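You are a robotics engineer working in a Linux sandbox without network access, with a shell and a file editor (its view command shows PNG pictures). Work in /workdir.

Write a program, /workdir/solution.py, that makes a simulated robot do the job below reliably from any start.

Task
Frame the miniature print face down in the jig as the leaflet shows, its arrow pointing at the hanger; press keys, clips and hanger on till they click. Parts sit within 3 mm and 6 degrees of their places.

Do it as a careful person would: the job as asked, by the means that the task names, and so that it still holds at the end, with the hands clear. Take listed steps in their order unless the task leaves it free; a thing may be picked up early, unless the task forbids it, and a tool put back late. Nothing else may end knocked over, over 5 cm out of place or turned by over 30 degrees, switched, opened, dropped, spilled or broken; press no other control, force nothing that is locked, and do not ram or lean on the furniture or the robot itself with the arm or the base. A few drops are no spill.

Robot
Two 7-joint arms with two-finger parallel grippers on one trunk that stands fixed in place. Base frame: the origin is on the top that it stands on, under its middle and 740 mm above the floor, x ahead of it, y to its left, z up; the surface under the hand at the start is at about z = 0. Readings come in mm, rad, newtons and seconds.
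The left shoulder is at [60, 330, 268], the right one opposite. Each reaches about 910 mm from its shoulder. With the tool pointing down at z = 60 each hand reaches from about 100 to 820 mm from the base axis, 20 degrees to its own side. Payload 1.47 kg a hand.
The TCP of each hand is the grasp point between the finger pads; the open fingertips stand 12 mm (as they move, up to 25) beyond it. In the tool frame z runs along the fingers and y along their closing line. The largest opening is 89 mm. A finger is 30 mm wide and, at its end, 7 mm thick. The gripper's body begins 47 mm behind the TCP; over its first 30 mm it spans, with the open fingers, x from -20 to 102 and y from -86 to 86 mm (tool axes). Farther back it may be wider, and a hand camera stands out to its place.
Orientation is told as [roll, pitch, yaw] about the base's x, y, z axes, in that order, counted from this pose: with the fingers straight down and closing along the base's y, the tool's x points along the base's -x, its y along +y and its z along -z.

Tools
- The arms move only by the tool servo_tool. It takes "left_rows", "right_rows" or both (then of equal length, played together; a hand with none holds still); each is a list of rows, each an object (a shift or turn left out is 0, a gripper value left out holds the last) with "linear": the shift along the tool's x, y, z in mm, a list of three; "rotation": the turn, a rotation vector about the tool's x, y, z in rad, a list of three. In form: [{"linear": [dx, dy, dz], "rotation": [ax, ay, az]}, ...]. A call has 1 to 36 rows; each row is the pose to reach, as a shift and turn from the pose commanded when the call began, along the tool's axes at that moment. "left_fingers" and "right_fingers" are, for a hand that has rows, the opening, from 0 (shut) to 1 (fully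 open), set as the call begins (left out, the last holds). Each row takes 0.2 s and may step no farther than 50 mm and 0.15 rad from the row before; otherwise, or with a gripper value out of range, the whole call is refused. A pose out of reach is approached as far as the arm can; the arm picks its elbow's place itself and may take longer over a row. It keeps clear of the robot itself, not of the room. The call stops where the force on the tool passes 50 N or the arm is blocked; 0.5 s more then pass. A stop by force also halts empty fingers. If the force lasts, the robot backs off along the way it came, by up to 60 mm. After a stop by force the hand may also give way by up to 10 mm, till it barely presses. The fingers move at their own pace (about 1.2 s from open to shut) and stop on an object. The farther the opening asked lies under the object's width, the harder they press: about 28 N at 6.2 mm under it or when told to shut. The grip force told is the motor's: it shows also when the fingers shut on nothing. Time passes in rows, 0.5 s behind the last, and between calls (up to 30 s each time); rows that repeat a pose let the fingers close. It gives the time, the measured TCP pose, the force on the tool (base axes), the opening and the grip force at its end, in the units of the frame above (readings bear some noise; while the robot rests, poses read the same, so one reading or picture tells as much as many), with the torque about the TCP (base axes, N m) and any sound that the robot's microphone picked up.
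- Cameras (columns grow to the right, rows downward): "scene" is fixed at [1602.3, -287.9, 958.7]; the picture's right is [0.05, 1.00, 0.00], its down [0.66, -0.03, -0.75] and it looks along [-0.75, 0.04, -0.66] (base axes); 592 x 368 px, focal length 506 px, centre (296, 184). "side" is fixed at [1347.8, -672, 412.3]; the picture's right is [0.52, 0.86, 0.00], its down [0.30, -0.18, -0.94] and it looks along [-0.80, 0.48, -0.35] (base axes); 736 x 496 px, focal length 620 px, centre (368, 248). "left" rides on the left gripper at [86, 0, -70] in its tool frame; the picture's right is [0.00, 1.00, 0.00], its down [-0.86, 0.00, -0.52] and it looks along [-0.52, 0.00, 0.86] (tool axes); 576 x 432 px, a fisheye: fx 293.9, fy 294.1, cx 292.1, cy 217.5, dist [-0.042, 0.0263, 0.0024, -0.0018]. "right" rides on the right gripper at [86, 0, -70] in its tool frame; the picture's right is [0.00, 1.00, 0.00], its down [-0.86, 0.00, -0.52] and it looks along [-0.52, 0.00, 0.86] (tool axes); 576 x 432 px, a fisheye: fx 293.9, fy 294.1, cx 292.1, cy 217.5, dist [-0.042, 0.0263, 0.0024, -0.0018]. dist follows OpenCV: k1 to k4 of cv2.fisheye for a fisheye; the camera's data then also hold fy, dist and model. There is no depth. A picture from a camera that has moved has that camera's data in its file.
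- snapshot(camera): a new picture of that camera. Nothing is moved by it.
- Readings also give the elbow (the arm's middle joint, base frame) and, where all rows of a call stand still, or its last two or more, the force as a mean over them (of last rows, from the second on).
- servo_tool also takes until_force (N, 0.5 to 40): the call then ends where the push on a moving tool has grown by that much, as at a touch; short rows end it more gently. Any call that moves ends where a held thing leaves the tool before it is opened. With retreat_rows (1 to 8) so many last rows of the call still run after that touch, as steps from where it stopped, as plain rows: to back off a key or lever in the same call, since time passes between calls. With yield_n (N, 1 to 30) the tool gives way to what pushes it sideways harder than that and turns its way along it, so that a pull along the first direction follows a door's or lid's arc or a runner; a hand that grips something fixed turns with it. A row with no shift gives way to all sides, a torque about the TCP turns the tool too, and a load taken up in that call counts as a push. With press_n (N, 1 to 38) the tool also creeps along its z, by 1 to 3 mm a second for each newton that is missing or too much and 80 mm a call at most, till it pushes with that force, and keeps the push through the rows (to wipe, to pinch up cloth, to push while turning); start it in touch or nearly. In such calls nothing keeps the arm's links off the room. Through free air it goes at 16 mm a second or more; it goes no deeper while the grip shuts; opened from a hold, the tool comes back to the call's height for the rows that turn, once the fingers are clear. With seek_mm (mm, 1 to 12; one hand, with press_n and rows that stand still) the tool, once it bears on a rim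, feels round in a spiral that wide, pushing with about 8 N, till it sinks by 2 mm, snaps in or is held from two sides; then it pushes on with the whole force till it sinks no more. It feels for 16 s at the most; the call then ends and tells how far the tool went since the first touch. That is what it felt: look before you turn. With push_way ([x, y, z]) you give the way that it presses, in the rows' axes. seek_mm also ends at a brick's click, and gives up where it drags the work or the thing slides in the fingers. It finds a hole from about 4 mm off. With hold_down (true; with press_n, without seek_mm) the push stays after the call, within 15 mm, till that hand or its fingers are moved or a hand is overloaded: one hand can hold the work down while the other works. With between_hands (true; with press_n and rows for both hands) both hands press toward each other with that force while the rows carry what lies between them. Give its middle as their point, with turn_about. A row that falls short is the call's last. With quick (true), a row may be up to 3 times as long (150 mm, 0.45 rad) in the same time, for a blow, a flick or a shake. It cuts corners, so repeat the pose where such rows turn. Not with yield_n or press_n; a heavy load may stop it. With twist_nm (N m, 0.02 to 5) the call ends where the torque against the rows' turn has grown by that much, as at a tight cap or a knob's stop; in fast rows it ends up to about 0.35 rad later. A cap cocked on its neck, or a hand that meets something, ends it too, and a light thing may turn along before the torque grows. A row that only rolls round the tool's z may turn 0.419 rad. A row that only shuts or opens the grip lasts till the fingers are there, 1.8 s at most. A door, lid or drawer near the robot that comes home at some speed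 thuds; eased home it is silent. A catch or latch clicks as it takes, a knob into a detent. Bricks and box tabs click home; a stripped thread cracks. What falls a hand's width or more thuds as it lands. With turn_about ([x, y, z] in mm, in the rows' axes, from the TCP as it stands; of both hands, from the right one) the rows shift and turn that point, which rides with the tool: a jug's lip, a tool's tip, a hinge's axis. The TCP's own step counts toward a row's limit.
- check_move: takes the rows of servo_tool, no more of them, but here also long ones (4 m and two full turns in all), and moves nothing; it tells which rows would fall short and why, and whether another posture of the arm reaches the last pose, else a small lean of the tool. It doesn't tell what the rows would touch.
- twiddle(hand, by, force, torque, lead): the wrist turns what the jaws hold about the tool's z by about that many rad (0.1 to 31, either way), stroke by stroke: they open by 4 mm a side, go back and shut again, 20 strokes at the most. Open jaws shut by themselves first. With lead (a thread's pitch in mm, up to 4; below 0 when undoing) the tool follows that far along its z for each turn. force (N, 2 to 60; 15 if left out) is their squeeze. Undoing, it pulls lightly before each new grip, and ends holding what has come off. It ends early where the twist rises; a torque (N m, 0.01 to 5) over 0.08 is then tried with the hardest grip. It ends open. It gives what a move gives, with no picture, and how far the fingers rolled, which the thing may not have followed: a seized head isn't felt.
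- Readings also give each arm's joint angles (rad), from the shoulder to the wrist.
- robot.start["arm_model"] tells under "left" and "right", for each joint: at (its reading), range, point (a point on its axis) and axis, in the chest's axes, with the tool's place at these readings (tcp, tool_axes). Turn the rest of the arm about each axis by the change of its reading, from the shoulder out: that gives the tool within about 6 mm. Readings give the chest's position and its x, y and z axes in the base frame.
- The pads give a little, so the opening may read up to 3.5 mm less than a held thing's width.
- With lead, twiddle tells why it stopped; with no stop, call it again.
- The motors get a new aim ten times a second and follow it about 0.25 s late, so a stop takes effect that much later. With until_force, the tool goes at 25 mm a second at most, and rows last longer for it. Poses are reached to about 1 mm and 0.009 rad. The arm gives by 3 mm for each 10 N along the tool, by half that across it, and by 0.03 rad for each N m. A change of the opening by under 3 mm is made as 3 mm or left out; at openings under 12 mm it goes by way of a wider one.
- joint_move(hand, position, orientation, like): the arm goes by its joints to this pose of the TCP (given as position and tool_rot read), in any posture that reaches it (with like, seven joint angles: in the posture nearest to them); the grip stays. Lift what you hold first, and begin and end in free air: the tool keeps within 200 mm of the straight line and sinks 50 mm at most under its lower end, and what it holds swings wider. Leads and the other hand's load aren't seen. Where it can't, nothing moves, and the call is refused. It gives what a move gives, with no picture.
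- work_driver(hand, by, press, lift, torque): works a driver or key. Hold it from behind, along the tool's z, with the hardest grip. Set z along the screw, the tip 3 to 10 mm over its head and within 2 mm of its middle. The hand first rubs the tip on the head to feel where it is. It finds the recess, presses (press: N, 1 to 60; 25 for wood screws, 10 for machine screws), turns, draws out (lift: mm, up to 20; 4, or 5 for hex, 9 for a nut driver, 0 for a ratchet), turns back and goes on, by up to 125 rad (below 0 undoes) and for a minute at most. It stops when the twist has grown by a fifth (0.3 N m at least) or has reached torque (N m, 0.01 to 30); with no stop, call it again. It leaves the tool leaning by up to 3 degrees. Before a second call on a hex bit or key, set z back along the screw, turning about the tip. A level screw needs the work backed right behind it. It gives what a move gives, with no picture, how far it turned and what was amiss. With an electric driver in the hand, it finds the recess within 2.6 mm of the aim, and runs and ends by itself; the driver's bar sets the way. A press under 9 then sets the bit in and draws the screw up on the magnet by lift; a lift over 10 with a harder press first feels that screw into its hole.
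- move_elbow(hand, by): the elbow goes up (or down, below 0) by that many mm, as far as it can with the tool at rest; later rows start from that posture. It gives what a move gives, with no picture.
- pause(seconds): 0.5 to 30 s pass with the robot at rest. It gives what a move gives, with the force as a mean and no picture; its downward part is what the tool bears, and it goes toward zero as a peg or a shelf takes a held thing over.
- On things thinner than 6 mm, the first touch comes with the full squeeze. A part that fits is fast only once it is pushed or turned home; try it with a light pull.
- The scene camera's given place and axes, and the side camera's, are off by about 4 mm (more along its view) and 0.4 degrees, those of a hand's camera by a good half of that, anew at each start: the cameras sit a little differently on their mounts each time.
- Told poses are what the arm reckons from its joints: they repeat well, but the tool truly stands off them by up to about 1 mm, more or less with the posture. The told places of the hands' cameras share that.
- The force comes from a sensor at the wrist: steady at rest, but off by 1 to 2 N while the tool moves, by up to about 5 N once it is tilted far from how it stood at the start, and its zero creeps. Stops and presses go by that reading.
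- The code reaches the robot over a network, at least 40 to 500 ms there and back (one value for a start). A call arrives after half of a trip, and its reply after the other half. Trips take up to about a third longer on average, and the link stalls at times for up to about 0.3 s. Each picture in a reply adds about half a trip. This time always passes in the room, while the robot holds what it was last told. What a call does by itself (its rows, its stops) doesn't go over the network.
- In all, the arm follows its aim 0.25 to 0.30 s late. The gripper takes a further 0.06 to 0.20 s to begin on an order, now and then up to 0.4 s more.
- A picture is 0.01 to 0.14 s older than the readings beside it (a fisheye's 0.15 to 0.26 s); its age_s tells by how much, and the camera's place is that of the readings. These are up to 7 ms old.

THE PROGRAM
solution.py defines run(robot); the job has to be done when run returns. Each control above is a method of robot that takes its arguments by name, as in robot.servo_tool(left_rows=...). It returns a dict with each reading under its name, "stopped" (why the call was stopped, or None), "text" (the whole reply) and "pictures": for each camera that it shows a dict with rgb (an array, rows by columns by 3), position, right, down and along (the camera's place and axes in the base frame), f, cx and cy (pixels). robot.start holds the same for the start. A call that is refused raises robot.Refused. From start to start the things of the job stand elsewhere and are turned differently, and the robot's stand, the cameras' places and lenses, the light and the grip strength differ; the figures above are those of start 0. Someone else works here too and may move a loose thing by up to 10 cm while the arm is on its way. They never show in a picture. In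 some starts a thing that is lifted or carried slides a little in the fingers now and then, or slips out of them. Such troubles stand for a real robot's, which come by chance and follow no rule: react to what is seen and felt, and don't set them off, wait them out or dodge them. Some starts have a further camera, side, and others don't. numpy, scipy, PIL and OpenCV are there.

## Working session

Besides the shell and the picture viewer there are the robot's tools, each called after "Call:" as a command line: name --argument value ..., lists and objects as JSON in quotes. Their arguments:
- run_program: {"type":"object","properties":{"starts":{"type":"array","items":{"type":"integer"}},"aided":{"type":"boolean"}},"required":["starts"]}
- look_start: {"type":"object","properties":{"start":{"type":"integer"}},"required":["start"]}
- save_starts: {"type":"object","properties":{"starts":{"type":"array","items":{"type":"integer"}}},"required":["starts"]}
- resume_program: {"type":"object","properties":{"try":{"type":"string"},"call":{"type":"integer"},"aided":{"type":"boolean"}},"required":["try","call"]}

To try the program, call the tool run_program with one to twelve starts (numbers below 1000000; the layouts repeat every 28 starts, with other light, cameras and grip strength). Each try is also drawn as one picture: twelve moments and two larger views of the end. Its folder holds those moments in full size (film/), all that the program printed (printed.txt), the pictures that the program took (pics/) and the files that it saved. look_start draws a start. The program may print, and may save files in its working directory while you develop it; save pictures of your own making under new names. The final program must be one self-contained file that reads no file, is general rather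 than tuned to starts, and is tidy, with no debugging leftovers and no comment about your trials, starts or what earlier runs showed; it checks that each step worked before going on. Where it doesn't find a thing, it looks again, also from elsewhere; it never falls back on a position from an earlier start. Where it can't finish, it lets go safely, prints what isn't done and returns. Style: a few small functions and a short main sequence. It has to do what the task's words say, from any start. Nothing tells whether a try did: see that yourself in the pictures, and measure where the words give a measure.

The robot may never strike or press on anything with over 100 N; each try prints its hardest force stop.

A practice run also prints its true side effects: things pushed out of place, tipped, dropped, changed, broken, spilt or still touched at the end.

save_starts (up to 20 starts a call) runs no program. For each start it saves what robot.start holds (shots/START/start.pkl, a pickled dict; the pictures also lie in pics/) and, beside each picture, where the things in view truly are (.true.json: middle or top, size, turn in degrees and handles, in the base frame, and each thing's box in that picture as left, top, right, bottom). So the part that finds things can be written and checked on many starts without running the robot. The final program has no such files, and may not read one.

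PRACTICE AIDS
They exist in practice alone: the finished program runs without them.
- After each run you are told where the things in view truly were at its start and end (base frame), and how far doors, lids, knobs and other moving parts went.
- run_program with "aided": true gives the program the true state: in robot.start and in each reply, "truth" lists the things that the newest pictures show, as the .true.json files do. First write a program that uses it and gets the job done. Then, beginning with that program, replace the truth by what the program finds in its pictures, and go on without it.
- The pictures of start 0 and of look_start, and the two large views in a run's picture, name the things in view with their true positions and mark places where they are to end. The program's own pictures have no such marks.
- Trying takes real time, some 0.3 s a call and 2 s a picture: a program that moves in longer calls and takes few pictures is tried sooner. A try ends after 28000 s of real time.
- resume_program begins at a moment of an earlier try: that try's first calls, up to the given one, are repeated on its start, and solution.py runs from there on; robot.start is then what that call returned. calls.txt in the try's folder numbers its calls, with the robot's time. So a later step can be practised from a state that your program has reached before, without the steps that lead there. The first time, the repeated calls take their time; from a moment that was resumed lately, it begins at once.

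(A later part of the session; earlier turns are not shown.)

```bash
cd /workdir/dev; ls; wc -l p*.py
```

```text
coarse.pkl
data.py
e_clip.py
e_flat.py
e_jm.py
e_reach.py
e_steps.py
e_topple.py
ed.py
exp_head.py
fingers0.py
fit0.py
head.py
kin0.py
lib.py
looks.py
mk.sh
mkexp.py
p1_geom.py
p2_view.py
p3_find.py
p4_arm.py
p5_survey.py
p6_parts.py
p7_bench.py
p8_steps.py
p9_main.py
sheet.py
sm.py
sol.py
st.py
t.py
t_arm.py
t_coarse.py
t_far.py
t_find.py
t_links.py
t_rail.py
t_surv.py
t_survey.py
tr.py
x24.pkl
  200 p1_geom.py
  143 p2_view.py
   93 p3_find.py
  201 p4_arm.py
   54 p5_survey.py
  303 p6_parts.py
  404 p7_bench.py
  251 p8_steps.py
   97 p9_main.py
 1746 total
```

```bash
cd /workdir/dev; cat p1_geom.py p2_view.py p3_find.py
```

```text
"""Frames a miniature print face down in the jig, step by step as the leaflet shows.

Lengths are mm. A pose is a 4 x 4 matrix in the base frame. A part's frame lies in the middle of
its underside with x along it. A hand's frame lies at the TCP, x toward its camera, z toward the wrist.
"""
from contextlib import suppress
from dataclasses import dataclass
from itertools import product

import cv2
import numpy as np
from scipy.ndimage import gaussian_filter1d
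from scipy.optimize import linprog
from scipy.spatial import cKDTree
from scipy.spatial.transform import Rotation
from scipy.stats import qmc

BOARD_Z = 9.0
BOARD_HALF, BOARD_SHIFT = (172.0, 378.0), 16.0
PLATE_H, RAIL_H, LIP_H = 14.0, 18.0, 4.0
LEAFLET_SIZE, LEAFLET_LEAN = (420.0, 310.0), np.radians(30)
FULL_OPEN = 89.0


class Trouble(Exception):
    """A step didn't work out."""


# ---------------------------------------------------------------- poses

def pose(x=0.0, y=0.0, z=0.0, yaw=0.0, pitch=0.0, roll=0.0):
    return frame((x, y, z), Rotation.from_euler("xyz", [roll, pitch, yaw]).as_matrix())


def frame(position, axes):
    result = np.eye(4)
    result[:3, :3], result[:3, 3] = axes, position
    return result


def step(six):
    """Pose from a shift and a rotation vector."""
    return frame(six[:3], cv2.Rodrigues(np.array(six[3:], float))[0])


def six_of(place):
    return np.r_[place[:3, 3], Rotation.from_matrix(place[:3, :3]).as_rotvec()]


def apply(place, points):
    return np.asarray(points, float) @ place[:3, :3].T + place[:3, 3]


def between(first, second, share):
    return first @ step(share * six_of(inv(first) @ second))


def raised(place, by):
    return pose(z=by) @ place


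def yaw_of(place):
    return np.arctan2(place[1, 0], place[0, 0])


def tilt_of(place):
    return np.arccos(np.clip(place[2, 2], -1, 1))


def apart(first, second):
    return np.hypot(*(first[:2, 3] - second[:2, 3]))


def wrap(angle, period=2 * np.pi):
    return (angle + period / 2) % period - period / 2


inv = np.linalg.inv


# ---------------------------------------------------------------- shapes

def box(half_x, half_y, x=0.0, y=0.0):
    return np.array([(1, 1), (-1, 1), (-1, -1), (1, -1)]) * (half_x, half_y) + (x, y)


def disc(radius, x=0.0, y=0.0):
    angles = np.arange(20) * np.pi / 10
    return radius * np.c_[np.cos(angles), np.sin(angles)] + (x, y)


class Shape:
    """A solid made of upright prisms (outline, bottom, top), less any holes right through it."""
    CELL = 0.2

    def __init__(self, prisms, holes=(), period=2 * np.pi, spacing=2.0, skip=lambda points: np.zeros(len(points), bool)):
        self.period = period
        self.prisms = [(self._anticlockwise(outline), low, high) for outline, low, high in prisms]
        self.holes = [(self._anticlockwise(outline)[::-1], low, high) for outline, low, high in holes]
        corners = np.vstack([outline for outline, _, _ in self.prisms])
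        self.low, self.high = corners.min(0) - 1, corners.max(0) + 1
        self.height = max(high for _, _, high in self.prisms)
        self.radius = np.hypot(*corners.T).max()
        self._rasterise()
        edges = np.vstack([self._edges(*prism, spacing) for prism in self.prisms + self.holes])
        buried = self.contains(edges[:, :3] + 0.6 * (edges[:, 6:9] + edges[:, 9:]))
        self.edges = edges[~buried & ~skip(edges[:, :3])]

    @staticmethod
    def _anticlockwise(outline):
        outline = np.array(outline, float)
        return outline if cv2.contourArea(outline.astype(np.float32), True) > 0 else outline[::-1]

    def _rasterise(self):
        size = tuple(((self.high - self.low) / self.CELL).astype(int)[::-1])
        self.under, self.top = np.full(size, np.inf, np.float32), np.full(size, -np.inf, np.float32)
        for outline, low, high in self.prisms:
            mask = np.zeros(size, np.uint8)
            for polygon, value in [(outline, 1)] + [(hole[0], 0) for hole in self.holes]:
                cv2.fillPoly(mask, [np.round((polygon - self.low) / self.CELL).astype(np.int32)], value)
            inside = cv2.erode(mask, np.ones((3, 3), np.uint8)) > 0
            self.under[inside] = np.minimum(self.under[inside], low)
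            self.top[inside] = np.maximum(self.top[inside], high)

    @staticmethod
    def _edges(outline, low, high, spacing):
        """Rows of point, direction and the normals of the two faces that meet there."""
        sides = np.roll(outline, -1, 0) - outline
        lengths = np.hypot(*sides.T)
        along = np.c_[sides / lengths[:, None], np.zeros(len(sides))]
        out = np.cross(along, (0, 0, 1))
        shares = lambda length: (np.arange(max(1, int(length / spacing))) + 1) / (max(1, int(length / spacing)) + 1)
        rows = []
        for k, corner in enumerate(outline):
            for share, (z, up) in product(shares(lengths[k]), ((low, -1), (high, 1))):
                rows.append(np.r_[corner + share * sides[k], z, along[k], out[k], 0, 0, up])
            for share in shares(high - low) if high - low > 3 else ():
                rows.append(np.r_[corner, low + share * (high - low), 0, 0, 1, out[k - 1], out[k]])
        return np.array(rows)

    def span(self, points):
        """Underside and top of the solid over each point."""
        cells = np.round((points[..., :2] - self.low) / self.CELL).astype(int)
        col, row = (np.clip(cells[..., k], 0, self.top.shape[1 - k] - 1) for k in (0, 1))
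        return self.under[row, col], self.top[row, col]

    def contains(self, points):
        under, top = self.span(points)
        return (points[..., 2] > under - 0.01) & (points[..., 2] < top - 0.1)

    def hides(self, points, eye):
        """Which points (own frame) the solid hides from an eye above it."""
        rays = (eye - points) / np.maximum(eye[2] - points[:, 2:], 1)
        start = np.maximum(points[:, 2:] + 0.4, min(low for _, low, _ in self.prisms))
        heights = start + np.linspace(0, 1, 40) ** 1.5 * np.maximum(self.height - start, 0)
        return self.contains(points[:, None] + (heights - points[:, 2:])[..., None] * rays[:, None]).any(1)

    def seen_edges(self, eye):
        points, _, first, second = np.split(self.edges, 4, axis=1)
        facing = [((eye - points) * normal).sum(1) > 0 for normal in (first, second)]
        faint = (self.edges[:, 5] == 1) | ((first * second).sum(1) > 0.9)
        edges = self.edges[np.where(faint, facing[0] ^ facing[1], facing[0] | facing[1])]
        return edges[~self.hides(edges[:, :3], eye)]

    def moved_edges(self, link):
        return np.c_[apply(link, self.edges[:, :3]), (self.edges[:, 3:].reshape(-1, 3) @ link[:3, :3].T).reshape(-1, 9)]

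    def toppled(self, turn):
        """The same solid as it lies after such a turn."""
        points = apply(turn, self.edges[:, :3])
        size = np.ptp(points, axis=0)
        link = pose(*(-points.min(0) - size * (0.5, 0.5, 0))) @ turn
        shape = Shape([(box(*size[:2] / 2), 0, size[2])], spacing=100)
        rows, cols, levels = np.meshgrid(*map(np.arange, shape.top.shape), np.arange(0, size[2], 0.3), indexing="ij")
        grid = np.stack([cols * self.CELL + shape.low[0], rows * self.CELL + shape.low[1], levels], -1)
        inside = self.contains(apply(inv(link), grid))
        shape.under, shape.top = np.where(inside, levels, np.inf).min(2), np.where(inside, levels, -np.inf).max(2)
        shape.edges = self.moved_edges(link)
        return shape


def rail_shape(half):
    """A mitred rail: pin in the middle, half a key pocket in each end, the lip on the +y side."""
    pocket = apply(pose(half - 14.9, -0.1, yaw=-3 * np.pi / 4),
                   [(0, 3.5, 0), (9.6, 6.25, 0), (9.6, -6.25, 0), (0, -3.5, 0)])[:, :2]
    end = np.vstack([(half, -15), pocket, (half - 30, 15)])
    lip = [(half - 30, 15), (half - 35, 20), (35 - half, 20), (30 - half, 15)]
    return Shape([(np.vstack([end, end[::-1] * (-1, 1)]), 0, RAIL_H), (lip, 0, LIP_H), (disc(2.2), RAIL_H, RAIL_H + 6)],
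                 skip=lambda points: np.hypot(*points[:, :2].T) < 3)


def tip_depth(opening):
    """How far the fingertips stand beyond the TCP."""
    return np.interp(opening, [0, 12, 20, 30, 45, 55, 70, 89], [25.0, 25.3, 25.4, 25.2, 23.9, 22.2, 18.9, 12.4])


CORNERS = [(np.array([(91.4, 24.4), (91.4, 58.8), (50.5, 58.8), (50.5, 74.1), (106.7, 74.1), (106.7, 24.4)]) * signs,
            PLATE_H, PLATE_H + 8) for signs in product((1, -1), repeat=2)]
JIG_CORNERS = Shape(CORNERS, period=np.pi)
JIG = Shape([(box(106.7, 74.1), 0, PLATE_H)] + CORNERS, spacing=3, skip=lambda points: points[:, 2] < PLATE_H)


# ---------------------------------------------------------------- pictures

CAMERA_IN_HAND = frame((85.7, 0, 70.4), np.c_[(0, -1, 0), (-0.8559, 0, 0.5171), (-0.5171, 0, -0.8559)])


def camera_place(picture):
    axes = np.c_[picture["right"], picture["down"], picture["along"]]
    return frame(picture["position"], Rotation.from_matrix(axes).as_matrix())


class View:
    """A picture and where it was taken from. A hand's picture also tells where the hand stood."""

    def __init__(self, picture, mount=CAMERA_IN_HAND, opening=None, offset=(0, 0, 0)):
        self.rgb = np.asarray(picture["rgb"], np.float32)
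        self.lens = picture
        self.place = camera_place(picture)
        self.hand = inv(pose(*offset)) @ self.place @ inv(CAMERA_IN_HAND)
        self.free = np.zeros(self.rgb.shape[:2], np.uint8)
        self.free[4:-4, 4:-4] = 1
        if opening is not None:
            self.place = self.hand @ mount
            self._mask_hand(opening)

    def _mask_hand(self, opening):
        rows, cols = np.indices(self.free.shape)
        self.free[(np.hypot(cols - self.lens["cx"], rows - self.lens["cy"]) > 1.06 * self.lens["f"])] = 0
        tip, gap = -tip_depth(opening), opening / 2
        blocks = [((-15, 15), (gap - 0.7, gap + 7.7), (tip - 0.7, tip + 38)),
                  ((-9, 9), (gap, gap + 14), (tip + 12, tip + 45)),
                  ((-18, 18), (gap, gap + 21), (tip + 32, 60)),
                  ((-15, 18), (gap + 15, 90), (tip + 40, 70)),
                  ((-20, 21), (-1, 50), (46, 70))]
        for (xs, ys, zs), side in product(blocks, (1, -1)):
            corners = np.array(list(product(xs, np.linspace(*ys, 4) * side, zs)))
            outline = cv2.convexHull(np.round(self.project(apply(self.hand, corners))).astype(np.int32))
            cv2.fillConvexPoly(self.free, outline, 0)

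    def project(self, points):
        x, y, z = np.moveaxis(apply(inv(self.place), points), -1, 0)
        lens = self.lens
        if lens.get("model") == "fisheye":
            radius = np.hypot(x, y) + 1e-9
            angle = np.minimum(np.arctan2(radius, z), 1.5)
            scale = angle * np.polyval(np.r_[np.asarray(lens["dist"])[::-1], 1], angle ** 2) / radius
        else:
            scale = 1 / np.maximum(z, 1e-3)
        return np.stack([lens["cx"] + lens["f"] * x * scale, lens["cy"] + lens.get("fy", lens["f"]) * y * scale], -1)

    def sees(self, points):
        return read(self.free, self.project(points), cv2.INTER_NEAREST) > 0


def read(image, pixels, method=cv2.INTER_LINEAR):
    flat = np.clip(pixels, -99, 9999).astype(np.float32)
    flat = flat if flat.ndim == 3 else flat.reshape(-1, 1, 2)
    if not flat.size:
        return np.zeros(pixels.shape[:-1] + image.shape[2:])
    return cv2.remap(image, flat, None, method).reshape(pixels.shape[:-1] + image.shape[2:])


# ---------------------------------------------------------------- fitting shapes to edges

SUBSTEP = 0.5
CLEAR_EDGE = 6.0
TRIALS = 2 * qmc.Halton(6, scramble=False).random(3000) - 1


def edge_profiles(view, shape, place, others, reach):
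    """Edge strength across each visible model edge, and how a small move of the shape shifts that edge."""
    edges = shape.seen_edges(apply(inv(place), view.place[:3, 3]))
    points = apply(place, edges[:, :3])
    shown = view.sees(points)
    for other, where in others:
        shown &= ~other.hides(apply(inv(where), points), apply(inv(where), view.place[:3, 3]))
    edges, pixels = edges[shown], view.project(points[shown])
    along = view.project(apply(place, edges[:, :3] + 0.1 * edges[:, 3:6])) - pixels
    along /= np.linalg.norm(along, axis=1, keepdims=True) + 1e-9
    across = along[:, ::-1] * (1, -1)
    moves = np.diag([0.1] * 3 + [0.001] * 3)
    slopes = np.stack([((view.project(apply(place @ step(move), edges[:, :3])) - pixels) * across).sum(1) / move.sum()
                       for move in moves], 1)
    count = int(reach / SUBSTEP) + 4
    lines = pixels[:, None] + (np.arange(-count, count + 1) * SUBSTEP)[:, None] * across[:, None]
    colours = sum(read(view.rgb, lines + k * along[:, None], cv2.INTER_CUBIC) for k in (-1, 0, 1)) / 3
    strength = np.linalg.norm(gaussian_filter1d(colours, 0.6 / SUBSTEP, axis=1, order=1), axis=2) / SUBSTEP
    return strength * read(view.free, lines, cv2.INTER_NEAREST), slopes


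def nearest_edges(strength, reach):
    """Offset in pixels of the likeliest edge in each profile, and its weight."""
    offsets = (np.arange(strength.shape[1]) - strength.shape[1] // 2) * SUBSTEP
    left, middle, right = strength[:, :-2], strength[:, 1:-1], strength[:, 2:]
    peaks = (middle > left) & (middle >= right) & (np.minimum(left, right) > 0) & (abs(offsets[1:-1]) <= reach)
    merit = peaks * np.minimum(middle, 4 * CLEAR_EDGE) * np.exp(-(offsets[1:-1] / reach) ** 2)
    best = (np.arange(len(strength)), merit.argmax(1))
    bend = np.minimum(left[best] - 2 * middle[best] + right[best], -1e-6)
    found = offsets[best[1] + 1] + SUBSTEP * (left[best] - right[best]) / (2 * bend)
    return found * peaks[best], peaks[best] * np.clip(middle[best] / CLEAR_EDGE - 0.7, 0, 1)


def robust_solve(slopes, offsets, weights, reach, sigma, so_far=0.0):
    """The change that best explains the edge offsets, stray edges counting little, within a prior of sigma."""
    change = np.zeros(slopes.shape[1])
    for _ in range(4):
        trust = weights / (1 + ((offsets - slopes @ change) / (reach / 3)) ** 2)
        weighted = slopes.T * trust * min(1.0, 60 / max(weights.sum(), 1)) / 0.5 ** 2
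        change = np.linalg.solve(weighted @ slopes + np.diag(sigma ** -2.0), weighted @ offsets - so_far / sigma ** 2)
    return change


@dataclass
class Fit:
    place: np.ndarray
    support: float = 0.0
    count: int = 0


def fit(views, shape, guess, spread, others=()):
    """Moves the shape onto the edges in the views. spread: how far off the guess may be, per axis and turn."""
    spread = np.maximum(spread, 1e-5)

    def profiles(place, reach):
        found = [edge_profiles(view, shape, place, others, reach) for view in views]
        return np.vstack([strength for strength, _ in found]), np.vstack([slopes for _, slopes in found])

    strength, slopes = profiles(guess, 16) if views else ((), ())
    if len(strength) < 8:
        return Fit(guess)
    trials = np.vstack([np.zeros(6), TRIALS]) * spread
    columns = np.clip(np.round(trials @ slopes.T / SUBSTEP) + strength.shape[1] // 2, 0, strength.shape[1] - 1)
    softened = gaussian_filter1d(np.sqrt(np.minimum(strength, 5 * CLEAR_EDGE)), 1.0, axis=1)
    scores = softened[np.arange(len(strength)), columns.astype(int)].mean(1) - 0.02 * ((trials / spread) ** 2).sum(1)
    move = trials[scores.argmax()]
    for reach in (3.0, 2.0, 1.5, 1.5):
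        strength, slopes = profiles(guess @ step(move), reach)
        offsets, weights = nearest_edges(strength, reach)
        change = robust_solve(slopes, offsets, weights, reach, spread / 2, move)
        move = move + change
    agree = weights * (abs(offsets - slopes @ change) < 0.9)
    return Fit(guess @ step(move), agree.sum() / max(len(agree), 1), len(agree))


# ---------------------------------------------------------------- searching top views

def ground(origin, half, z, cell):
    """Grid of points at height z around origin, rows along its y."""
    x, y = np.meshgrid(*(np.arange(-int(size / cell), int(size / cell) + 1) * cell for size in half))
    return apply(origin, np.dstack([x, y, np.full(x.shape, z - origin[2, 3])]))


def top_view(views, images, points, levels=(0,)):
    """What the images show at all these levels over each point, near and steep views counting most."""
    total, weights = 0, 0
    for view, image in zip(views, images):
        rays = view.place[:3, 3] - points
        pixels = [view.project(points + (0, 0, level)) for level in levels]
        seen = np.min([read(view.free, each, cv2.INTER_NEAREST) for each in pixels], 0)
        weight = seen * (rays[..., 2] * view.lens["f"] / (rays ** 2).sum(-1)) ** 2
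        total, weights = total + weight * np.min([read(image, each) for each in pixels], 0), weights + weight
    return (total / np.maximum(weights, 1e-9)).astype(np.float32)


def pattern(shape, yaw, cell, rim):
    """Filter that rewards the shape's footprint and punishes a rim around it."""
    size = shape.radius + rim + cell
    inside = np.isfinite(shape.span(ground(pose(yaw=-yaw), (size, size), 0, cell))[1])
    around = (cv2.distanceTransform(np.uint8(~inside), cv2.DIST_L2, 3) * cell <= rim) & ~inside
    return np.float32(inside / inside.sum() - around / around.sum())


def matches(evidence, points, shape, rim, count):
    """The best matches of the shape's footprint in a top view, as (score, pose)."""
    across = points[0, 1] - points[0, 0]
    cell, base = np.linalg.norm(across), np.arctan2(across[1], across[0])
    best, turns = np.full(evidence.shape, -1, np.float32), np.zeros(evidence.shape)
    for yaw in np.arange(0, shape.period, min(0.26, 2.5 * cell / shape.radius)):
        score = cv2.filter2D(evidence, -1, pattern(shape, yaw, cell, rim), borderType=cv2.BORDER_CONSTANT)
        turns[score > best] = yaw
        best = np.maximum(best, score)
    found = []
    for _ in range(count):
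        row, col = np.unravel_index(best.argmax(), best.shape)
        found.append((float(best[row, col]), pose(*points[row, col], yaw=base + turns[row, col])))
        cv2.circle(best, (int(col), int(row)), int(0.6 * shape.radius / cell), -1, -1)
    return found


def ramp(value, low, high):
    return np.clip((value - low) / (high - low), 0, 1)


def find_jig(views):
    """The jig, from its four green corners, with x pointing away from the robot; or None."""
    logs = [np.log(cv2.GaussianBlur(view.rgb, (0, 0), 0.7) + 10) for view in views]
    green = [ramp(log[..., 1] - log[..., 0], 0.05, 0.25) for log in logs]
    points = ground(pose(500, -200), (400, 500), BOARD_Z + JIG.height, 3.0)
    score, place = matches(top_view(views, green, points), points, JIG_CORNERS, 15, 1)[0]
    if score < 0.25:
        return None
    return fit(views, JIG, pose(*place[:2, 3], BOARD_Z, wrap(yaw_of(place), np.pi)), (9, 9, 0, 0, 0, 0.06)).place


def leaflet_points(along, up):
    """Points of the leaflet in its own frame: origin in the middle of its foot, x toward the reader."""
    along, up = np.broadcast_arrays(along, up)
    return np.stack([-up * np.sin(LEAFLET_LEAN), along, up * np.cos(LEAFLET_LEAN)], -1)


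def find_leaflet(views, jig):
    """The leaflet that leans behind the board, from its four edges."""
    share = np.linspace(0.03, 0.97, 20)
    half, height = LEAFLET_SIZE[0] / 2, LEAFLET_SIZE[1]
    points = np.vstack([leaflet_points(half * (2 * share - 1), up) for up in (0, height)]
                       + [leaflet_points(along, height * share) for along in (-half, half)])
    ways = np.repeat([leaflet_points(1.0, 0.0), leaflet_points(0.0, 1.0)], 40, axis=0)
    middle = apply(jig, (-200, 0, -BOARD_Z))
    shifts = ground(pose(yaw=yaw_of(jig)), (80, 160), 0, 5.0).reshape(-1, 1, 3)
    places = [pose(*middle, yaw_of(jig) + turn) for turn in np.arange(-0.4, 0.4, 0.025)]
    table = np.zeros((len(places), len(shifts)))
    for view in views:
        blur = 4.5 * view.lens["f"] / np.linalg.norm(view.place[:3, 3] - middle)
        soft = cv2.GaussianBlur(view.rgb, (0, 0), blur) * blur / 8
        slopes = [cv2.Sobel(soft, -1, *order) * view.free[..., None] for order in ((1, 0), (0, 1))]
        for scores, place in zip(table, places):
            way = view.project(apply(place, points + ways)) - view.project(apply(place, points))
            way /= np.linalg.norm(way, axis=1, keepdims=True) + 1e-9
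            pixels = view.project(apply(place, points) + shifts)
            by_col, by_row = (read(slope, pixels) for slope in slopes)
            across = np.linalg.norm(by_col * way[:, 1:] - by_row * way[:, :1], axis=2)
            along = np.linalg.norm(by_col * way[:, :1] + by_row * way[:, 1:], axis=2)
            scores += np.clip(across - 2 * along, 0, 8).mean(1)
    turn, shift = np.unravel_index(table.argmax(), table.shape)
    return pose(*shifts[shift, 0]) @ places[turn]
```

```bash
cd /workdir/dev; cat p4_arm.py p5_survey.py
```

```text
# ---------------------------------------------------------------- arms

HAND_TO_TOOL = np.diag([1.0, -1.0, -1.0, 1.0])
ROW_TIME = 0.2
ROOMY = 25.0
SAFE_Z = 66.0
TWISTS = (0.0, -0.5, 0.5, -1.0, -1.5, -1.9)
FINGERTIPS = np.array(list(product((-15, 15), (-40, 40), (-25,))), float)
HAND_BALLS = np.array([(0, 55, 62, 34), (0, -55, 62, 34), (0, 0, 110, 55), (82, 0, 76, 30), (50, 0, 90, 36),
                       (0, 45, 20, 18), (0, -45, 20, 18)], float)


class Arm:
    """One arm: its model, its last readings and the pose that it was last told to take."""

    def __init__(self, robot, side):
        self.robot, self.side, self.leaflet = robot, side, None
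        self.model = {name: np.array(value) for name, value in robot.start["arm_model"][side].items()}
        self.chest = frame(robot.start["chest position"], np.transpose(robot.start["chest axes"]))
        self.shoulder = apply(self.chest, self.model["point"][0])
        self.clicks = 0
        self._note(robot.start)
        self.goal, self.load, self.held = self.hand, FINGERTIPS, None
        self.mount, self.offsets = CAMERA_IN_HAND, []

    def _note(self, reply):
        self.text, self.stopped = reply["text"], reply["stopped"]
        self.clicks += any(line.startswith("heard") and ("snap" in line or "click" in line) for line in self.text.splitlines())
        self.joints = np.array(reply[self.side + "_joint angles"])
        self.opening = reply[self.side + "_gripper_width"]
        self.squeeze = reply[self.side + "_finger_force"]
        self.force = np.array(reply[self.side + "_contact_force"])
        roll, pitch, yaw = reply[self.side + "_tool_rot"]
        self.hand = pose(*reply[self.side + "_position"], yaw, pitch, roll) @ pose(yaw=np.pi)

    def _chain(self, joints):
        """Points and axes of the joints, and the hand's pose."""
        link, points, axes = self.chest, [], []
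        for point, axis, turn in zip(self.model["point"], self.model["axis"], joints - self.model["at"]):
            points.append(apply(link, point))
            axes.append(link[:3, :3] @ axis)
            rotation = cv2.Rodrigues(axis * turn)[0]
            link = link @ frame(point - rotation @ point, rotation)
        tool = frame(self.model["tcp"], self.model["tool_axes"].T)
        return np.array(points), np.array(axes), link @ tool @ HAND_TO_TOOL

    def _solve(self, hand, joints):
        """Joint angles for a pose, with the upper arm's twist left as it is. None if out of reach."""
        for _ in range(40):
            points, axes, now = self._chain(joints)
            miss = np.r_[(hand - now)[:3, 3] / 300, cv2.Rodrigues(hand[:3, :3] @ now[:3, :3].T)[0].ravel()]
            if np.linalg.norm(miss) < 1e-3:
                middle = self.model["range"].mean(1)
                joints = middle + wrap(joints - middle)
                inside = (abs(joints - middle) < self.model["range"][:, 1] - middle - 0.06).all()
                return joints if inside and joints[3] > 0.62 else None
            slopes = np.c_[np.cross(axes, now[:3, 3] - points) / 300, axes].T * (np.arange(7) != 2)
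            change = slopes.T @ np.linalg.solve(slopes @ slopes.T + 1e-3 * np.eye(6), miss)
            joints = joints + change / max(1, 2 * abs(change).max())
        return None

    def _balls(self, joints):
        """Balls (middle, radius) that enclose the arm and the hand."""
        (shoulder, _, bend, elbow, wrist, _, flange), (_, side, upper, hinge, fore, across, _), hand = self._chain(joints)
        root = wrist + fore * ((elbow - wrist) @ fore)
        limbs = ((shoulder + 75 * side, shoulder + 65 * side + 85 * upper, 58), (shoulder + 65 * side + 40 * upper, shoulder + 130 * upper, 54),
                 (shoulder + 130 * upper, bend - 20 * upper, 52), (elbow + 15 * hinge, elbow - 70 * hinge, 55),
                 (elbow - 70 * hinge, root + 50 * fore, 55), (root + 50 * fore, wrist, 52),
                 (wrist + 55 * across, wrist - 55 * across, 48), (wrist, flange, 55))
        return np.vstack([np.c_[np.linspace(start, end, 8), np.full(8, radius)] for start, end, radius in limbs]
                         + [np.c_[apply(hand, HAND_BALLS[:, :3]), HAND_BALLS[:, 3]]])

    def clearance(self, joints):
        """Gap between the arm and the leaflet, the trunk's pole or the board."""
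        balls = self._balls(joints)
        local = apply(inv(self.leaflet), balls[:, :3])
        nearest = leaflet_points(np.clip(local[:, 1], -LEAFLET_SIZE[0] / 2, LEAFLET_SIZE[0] / 2),
                                 np.clip(local @ leaflet_points(0.0, 1.0), 0, LEAFLET_SIZE[1]))
        gaps = np.min([np.linalg.norm(local - nearest, axis=1), np.hypot(*balls[:, :2].T) - 45], 0) - balls[:, 3]
        return min(gaps.min(), (balls[:-2, 2] - balls[:-2, 3]).min() - BOARD_Z)

    def posture(self, hand, sink):
        """The elbow-up posture that keeps clearest of the room at a pose and so far under it, and that clearance."""
        sign = 1 if self.side == "right" else -1
        bearing = np.arctan2(*(hand[:2, 3] - self.shoulder[:2])[::-1])
        best, widest = None, -6.0
        for twist in TWISTS:
            seed = np.array([sign * bearing - twist, 0.3, twist, 1.9, 0, 1.0, sign * wrap(bearing - yaw_of(hand))])
            low = self._solve(raised(hand, -sink), seed)
            high = None if low is None else self._solve(hand, low)
            if high is not None and abs(high - low).max() < 0.6 + sink / 200:
                gap = min(self.clearance(low), self.clearance(high))
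                if gap > widest + 1:
                    best, widest = high, gap
            if widest > ROOMY:
                break
        return best, widest

    def room(self, hand, rise=0.0):
        """The clearance at a pose and up to so far over it; very low where it is out of reach."""
        joints, gap = self.posture(raised(hand, rise), rise)
        return -1e3 if joints is None or joints[3] < 0.72 else min(gap, ROOMY)

    def glide(self, target, speed=150.0, hold=0, opening=None, **options):
        """Straight move at about that many mm a second, then so many rows at rest."""
        while True:
            move = six_of(inv(self.goal @ HAND_TO_TOOL) @ target @ HAND_TO_TOOL)
            count = int(max(np.linalg.norm(move[:3]) / (speed * ROW_TIME), np.linalg.norm(move[3:]) / 0.13)) + 1
            shares = np.minimum(np.arange(1, min(count + hold, 36) + 1) / count, 1)
            rows = [{"linear": list(move[:3] * share), "rotation": list(move[3:] * share)} for share in shares]
            fingers = {} if opening is None else {self.side + "_fingers": float(np.clip(opening / FULL_OPEN, 0, 1))}
            self._note(self.robot.servo_tool(**{self.side + "_rows": rows}, **fingers, **options))
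            if "press_n" in options or "measured one" in self.text:
                self.goal = self.hand
            elif self.stopped:
                way, gone = (target - self.goal)[:3, 3], (self.hand - self.goal)[:3, 3]
                self.goal = between(self.goal, target, gone @ way / max(way @ way, 1e-6))
            else:
                self.goal = between(self.goal, target, shares[-1])
            if self.stopped or shares[-1] == 1:
                return not self.stopped

    def shift(self, x=0.0, y=0.0, z=0.0, **options):
        return self.glide(pose(x, y, z) @ self.goal, **options)

    def set_opening(self, opening):
        self.glide(self.goal, hold=2 + int(abs(opening - self.opening) / 14), opening=opening)

    def correct(self, target):
        """Goes to a nearby pose by a detour, as the motors ignore steps of under a millimetre."""
        self.glide(pose(3, 3, 5) @ target @ pose(yaw=0.02))
        self.glide(target, hold=2)

    def touch_down(self, depth):
        """Goes down till the tool touches something, by that much at the most."""
        self.shift(z=-depth, speed=15, until_force=3, hold=1)

    def press(self, *forces):
        """Pushes straight down with each force in turn, till something clicks, and eases off again."""
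        clicks = self.clicks
        for force in forces:
            self.glide(self.goal, hold=6, press_n=force, yield_n=1)
            print('  press', force, self.hand[:3, 3], self.force)
            if self.clicks > clicks:
                break
        self.glide(self.goal, hold=5 + int(force / 12), press_n=1, yield_n=1)

    def _lowest(self, hand):
        return apply(hand, self.load)[:, 2].min()

    def _swing(self, joints, end, splits=2):
        """Goes to a pose by the joints. Where that is refused it goes in halves, or at last in a straight line."""
        angles = Rotation.from_matrix((end @ pose(yaw=np.pi))[:3, :3]).as_euler("xyz")
        try:
            self._note(self.robot.joint_move(hand=self.side, position=list(end[:3, 3]), orientation=list(angles), like=list(joints)))
        except self.robot.Refused:
            print('  refused', splits, self.joints, joints)
            if not splits:
                return self.glide(end)
            middle = (self.joints + joints) / 2
            return self._swing(middle, self._chain(middle)[2], splits - 1) and self._swing(joints, end, splits - 1)
        self.goal = self.hand if self.stopped else end
        return not self.stopped

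    def route(self, target, sink=0.0, floor=SAFE_Z):
        """The lowest clear way to a pose, as its raised start, its raised end and the joints there; or None."""
        for rise in (0, 20, 45, 80, 130, 200, 300):
            start, end = (raised(place, max(0, floor + rise - self._lowest(place))) for place in (self.goal, target))
            first, last = self._solve(start, self.joints), self.posture(end, sink + (end - target)[2, 3])[0]
            if last is None:
                continue
            path = np.linspace(self.joints if first is None else first, last, 16)[1:]
            least = min(self.clearance(path[0]), self.clearance(last), ROOMY) - 4
            if all(self._lowest(self._chain(joints)[2]) > floor - 6 and self.clearance(joints) > least for joints in path):
                return start, end, last
        return None

    def travel(self, target, sink=0.0, floor=SAFE_Z):
        """Goes to a pose from which the hand can sink by that much, with fingers and load above the floor height on the way."""
        route = self.route(target, sink, floor)
        if route is None:
            raise Trouble("no clear way for the %s arm" % self.side)
        start, end, joints = route
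        risen = start[2, 3] < self.goal[2, 3] + 1 or self.glide(start)
        if not (risen and self._swing(joints, end) and self.glide(target, hold=2)):
            raise Trouble("the %s arm was stopped on its way" % self.side)

    def look(self):
        """A picture. The camera's told place is steadier than the hand's, but stands off it by a fixed shift."""
        picture = self.robot.snapshot(camera=self.side)["pictures"][self.side]
        self.offsets.append((camera_place(picture) @ inv(CAMERA_IN_HAND) - self.hand)[:3, 3])
        return View(picture, self.mount, self.opening, np.mean(self.offsets, 0))


def camera_pose(point, distance, yaw, lean):
    """Hand pose whose camera looks at the point from the side that yaw tells, leaning so far from the vertical."""
    hand = pose(yaw=yaw, pitch=lean - np.arcsin(-CAMERA_IN_HAND[0, 2]))
    camera = hand @ CAMERA_IN_HAND
    return pose(*(point - camera[:3, 3] - distance * camera[:3, 2])) @ hand


# ---------------------------------------------------------------- looking around

def views_of(arm, aims, distance, lean):
    """A picture for each aim, a point and a yaw: from that side or from the nearest one that the arm has room for, if any."""
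    views = []
    for point, yaw in aims:
        options = [camera_pose(point, distance + farther, yaw + turn, lean + more)
                   for farther, more in ((0, 0), (0, -0.2), (60, 0.1)) for turn in (0, 0.4, -0.4, 0.9, -0.9, 1.6, -1.6)]
        hand = next((hand for gap in (15, 8, 2) for hand in options if arm.room(hand) >= gap and arm.route(hand)), None)
        if hand is not None:
            arm.travel(hand)
            views.append(arm.look())
    return views


def calibrate(arm, jig):
    """Finds the jig exactly, and how the camera sits on the hand, from pictures of the jig from all sides."""
    middle = apply(jig, (0, 0, PLATE_H))
    views = views_of(arm, [(middle, yaw_of(jig) + turn) for turn in np.arange(-2, 2) * np.pi / 2], 180, 0.45)
    if len(views) < 3:
        raise Trouble("the jig is out of reach")
    jig = fit(views, JIG, jig, (6, 6, 0, 0, 0, 0.02)).place
    for reach in (7.0, 5.0, 3.0, 2.0, 1.5, 1.5):
        rows = []
        for view in views:
            view.place = view.hand @ arm.mount
            strength, slopes = edge_profiles(view, JIG, jig, (), reach)
            link = inv(jig) @ view.place
            by_mount = np.array([six_of(link @ step(-move) @ inv(link)) / 1e-4 for move in np.eye(6) * 1e-4]).T
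            rows.append(np.c_[slopes[:, [0, 1, 5]], slopes @ by_mount, np.transpose(nearest_edges(strength, reach))])
        rows = np.vstack(rows)
        change = robust_solve(rows[:, :9], rows[:, 9], rows[:, 10], reach, np.array([9, 9, 0.1, 3, 3, 3, 0.01, 0.01, 0.01]))
        jig, arm.mount = jig @ pose(change[0], change[1], yaw=change[2]), arm.mount @ step(change[3:])
    return jig


def measure_leaflet(arm):
    """The leaflet's pose made exact by close pictures of its end beside the shoulder, where the arm has least room."""
    half, height = LEAFLET_SIZE[0] / 2, LEAFLET_SIZE[1]
    sheet, middle = Shape([(box(height / 2, half), -2, 0)], spacing=5), pose(*leaflet_points(0.0, height / 2), pitch=np.pi / 2 - LEAFLET_LEAN)
    end = np.sign(apply(inv(arm.leaflet), arm.shoulder)[1])
    point = apply(arm.leaflet, leaflet_points(end * half, 0.7 * height))
    views = views_of(arm, [(point, yaw_of(arm.leaflet) + end * turn) for turn in (0.1, 0.7)], 260, 0.5)
    found = fit(views, sheet, arm.leaflet @ middle, (6, 10, 10, 0.02, 0.02, 0.03))
    found = fit(views, sheet, found.place, (3, 3, 3, 0.01, 0.01, 0.01))
    print('leaflet', len(views), found.support, six_of(inv(arm.leaflet) @ found.place @ inv(middle)))
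    return found.place @ inv(middle) if found.support > 0.55 and len(views) > 1 else arm.leaflet


def survey_views(arm, jig, turn):
    spots = [(-50, y) for y in (50, 190, 330)] + [(100, y) for y in (330, 190, 50, -100, -250)] + [(-50, -250), (-50, -100)]
    return views_of(arm, [(apply(jig, (x, y, 0)), yaw_of(jig) - np.pi / 2 + turn) for x, y in spots], 250, 0.15)
```

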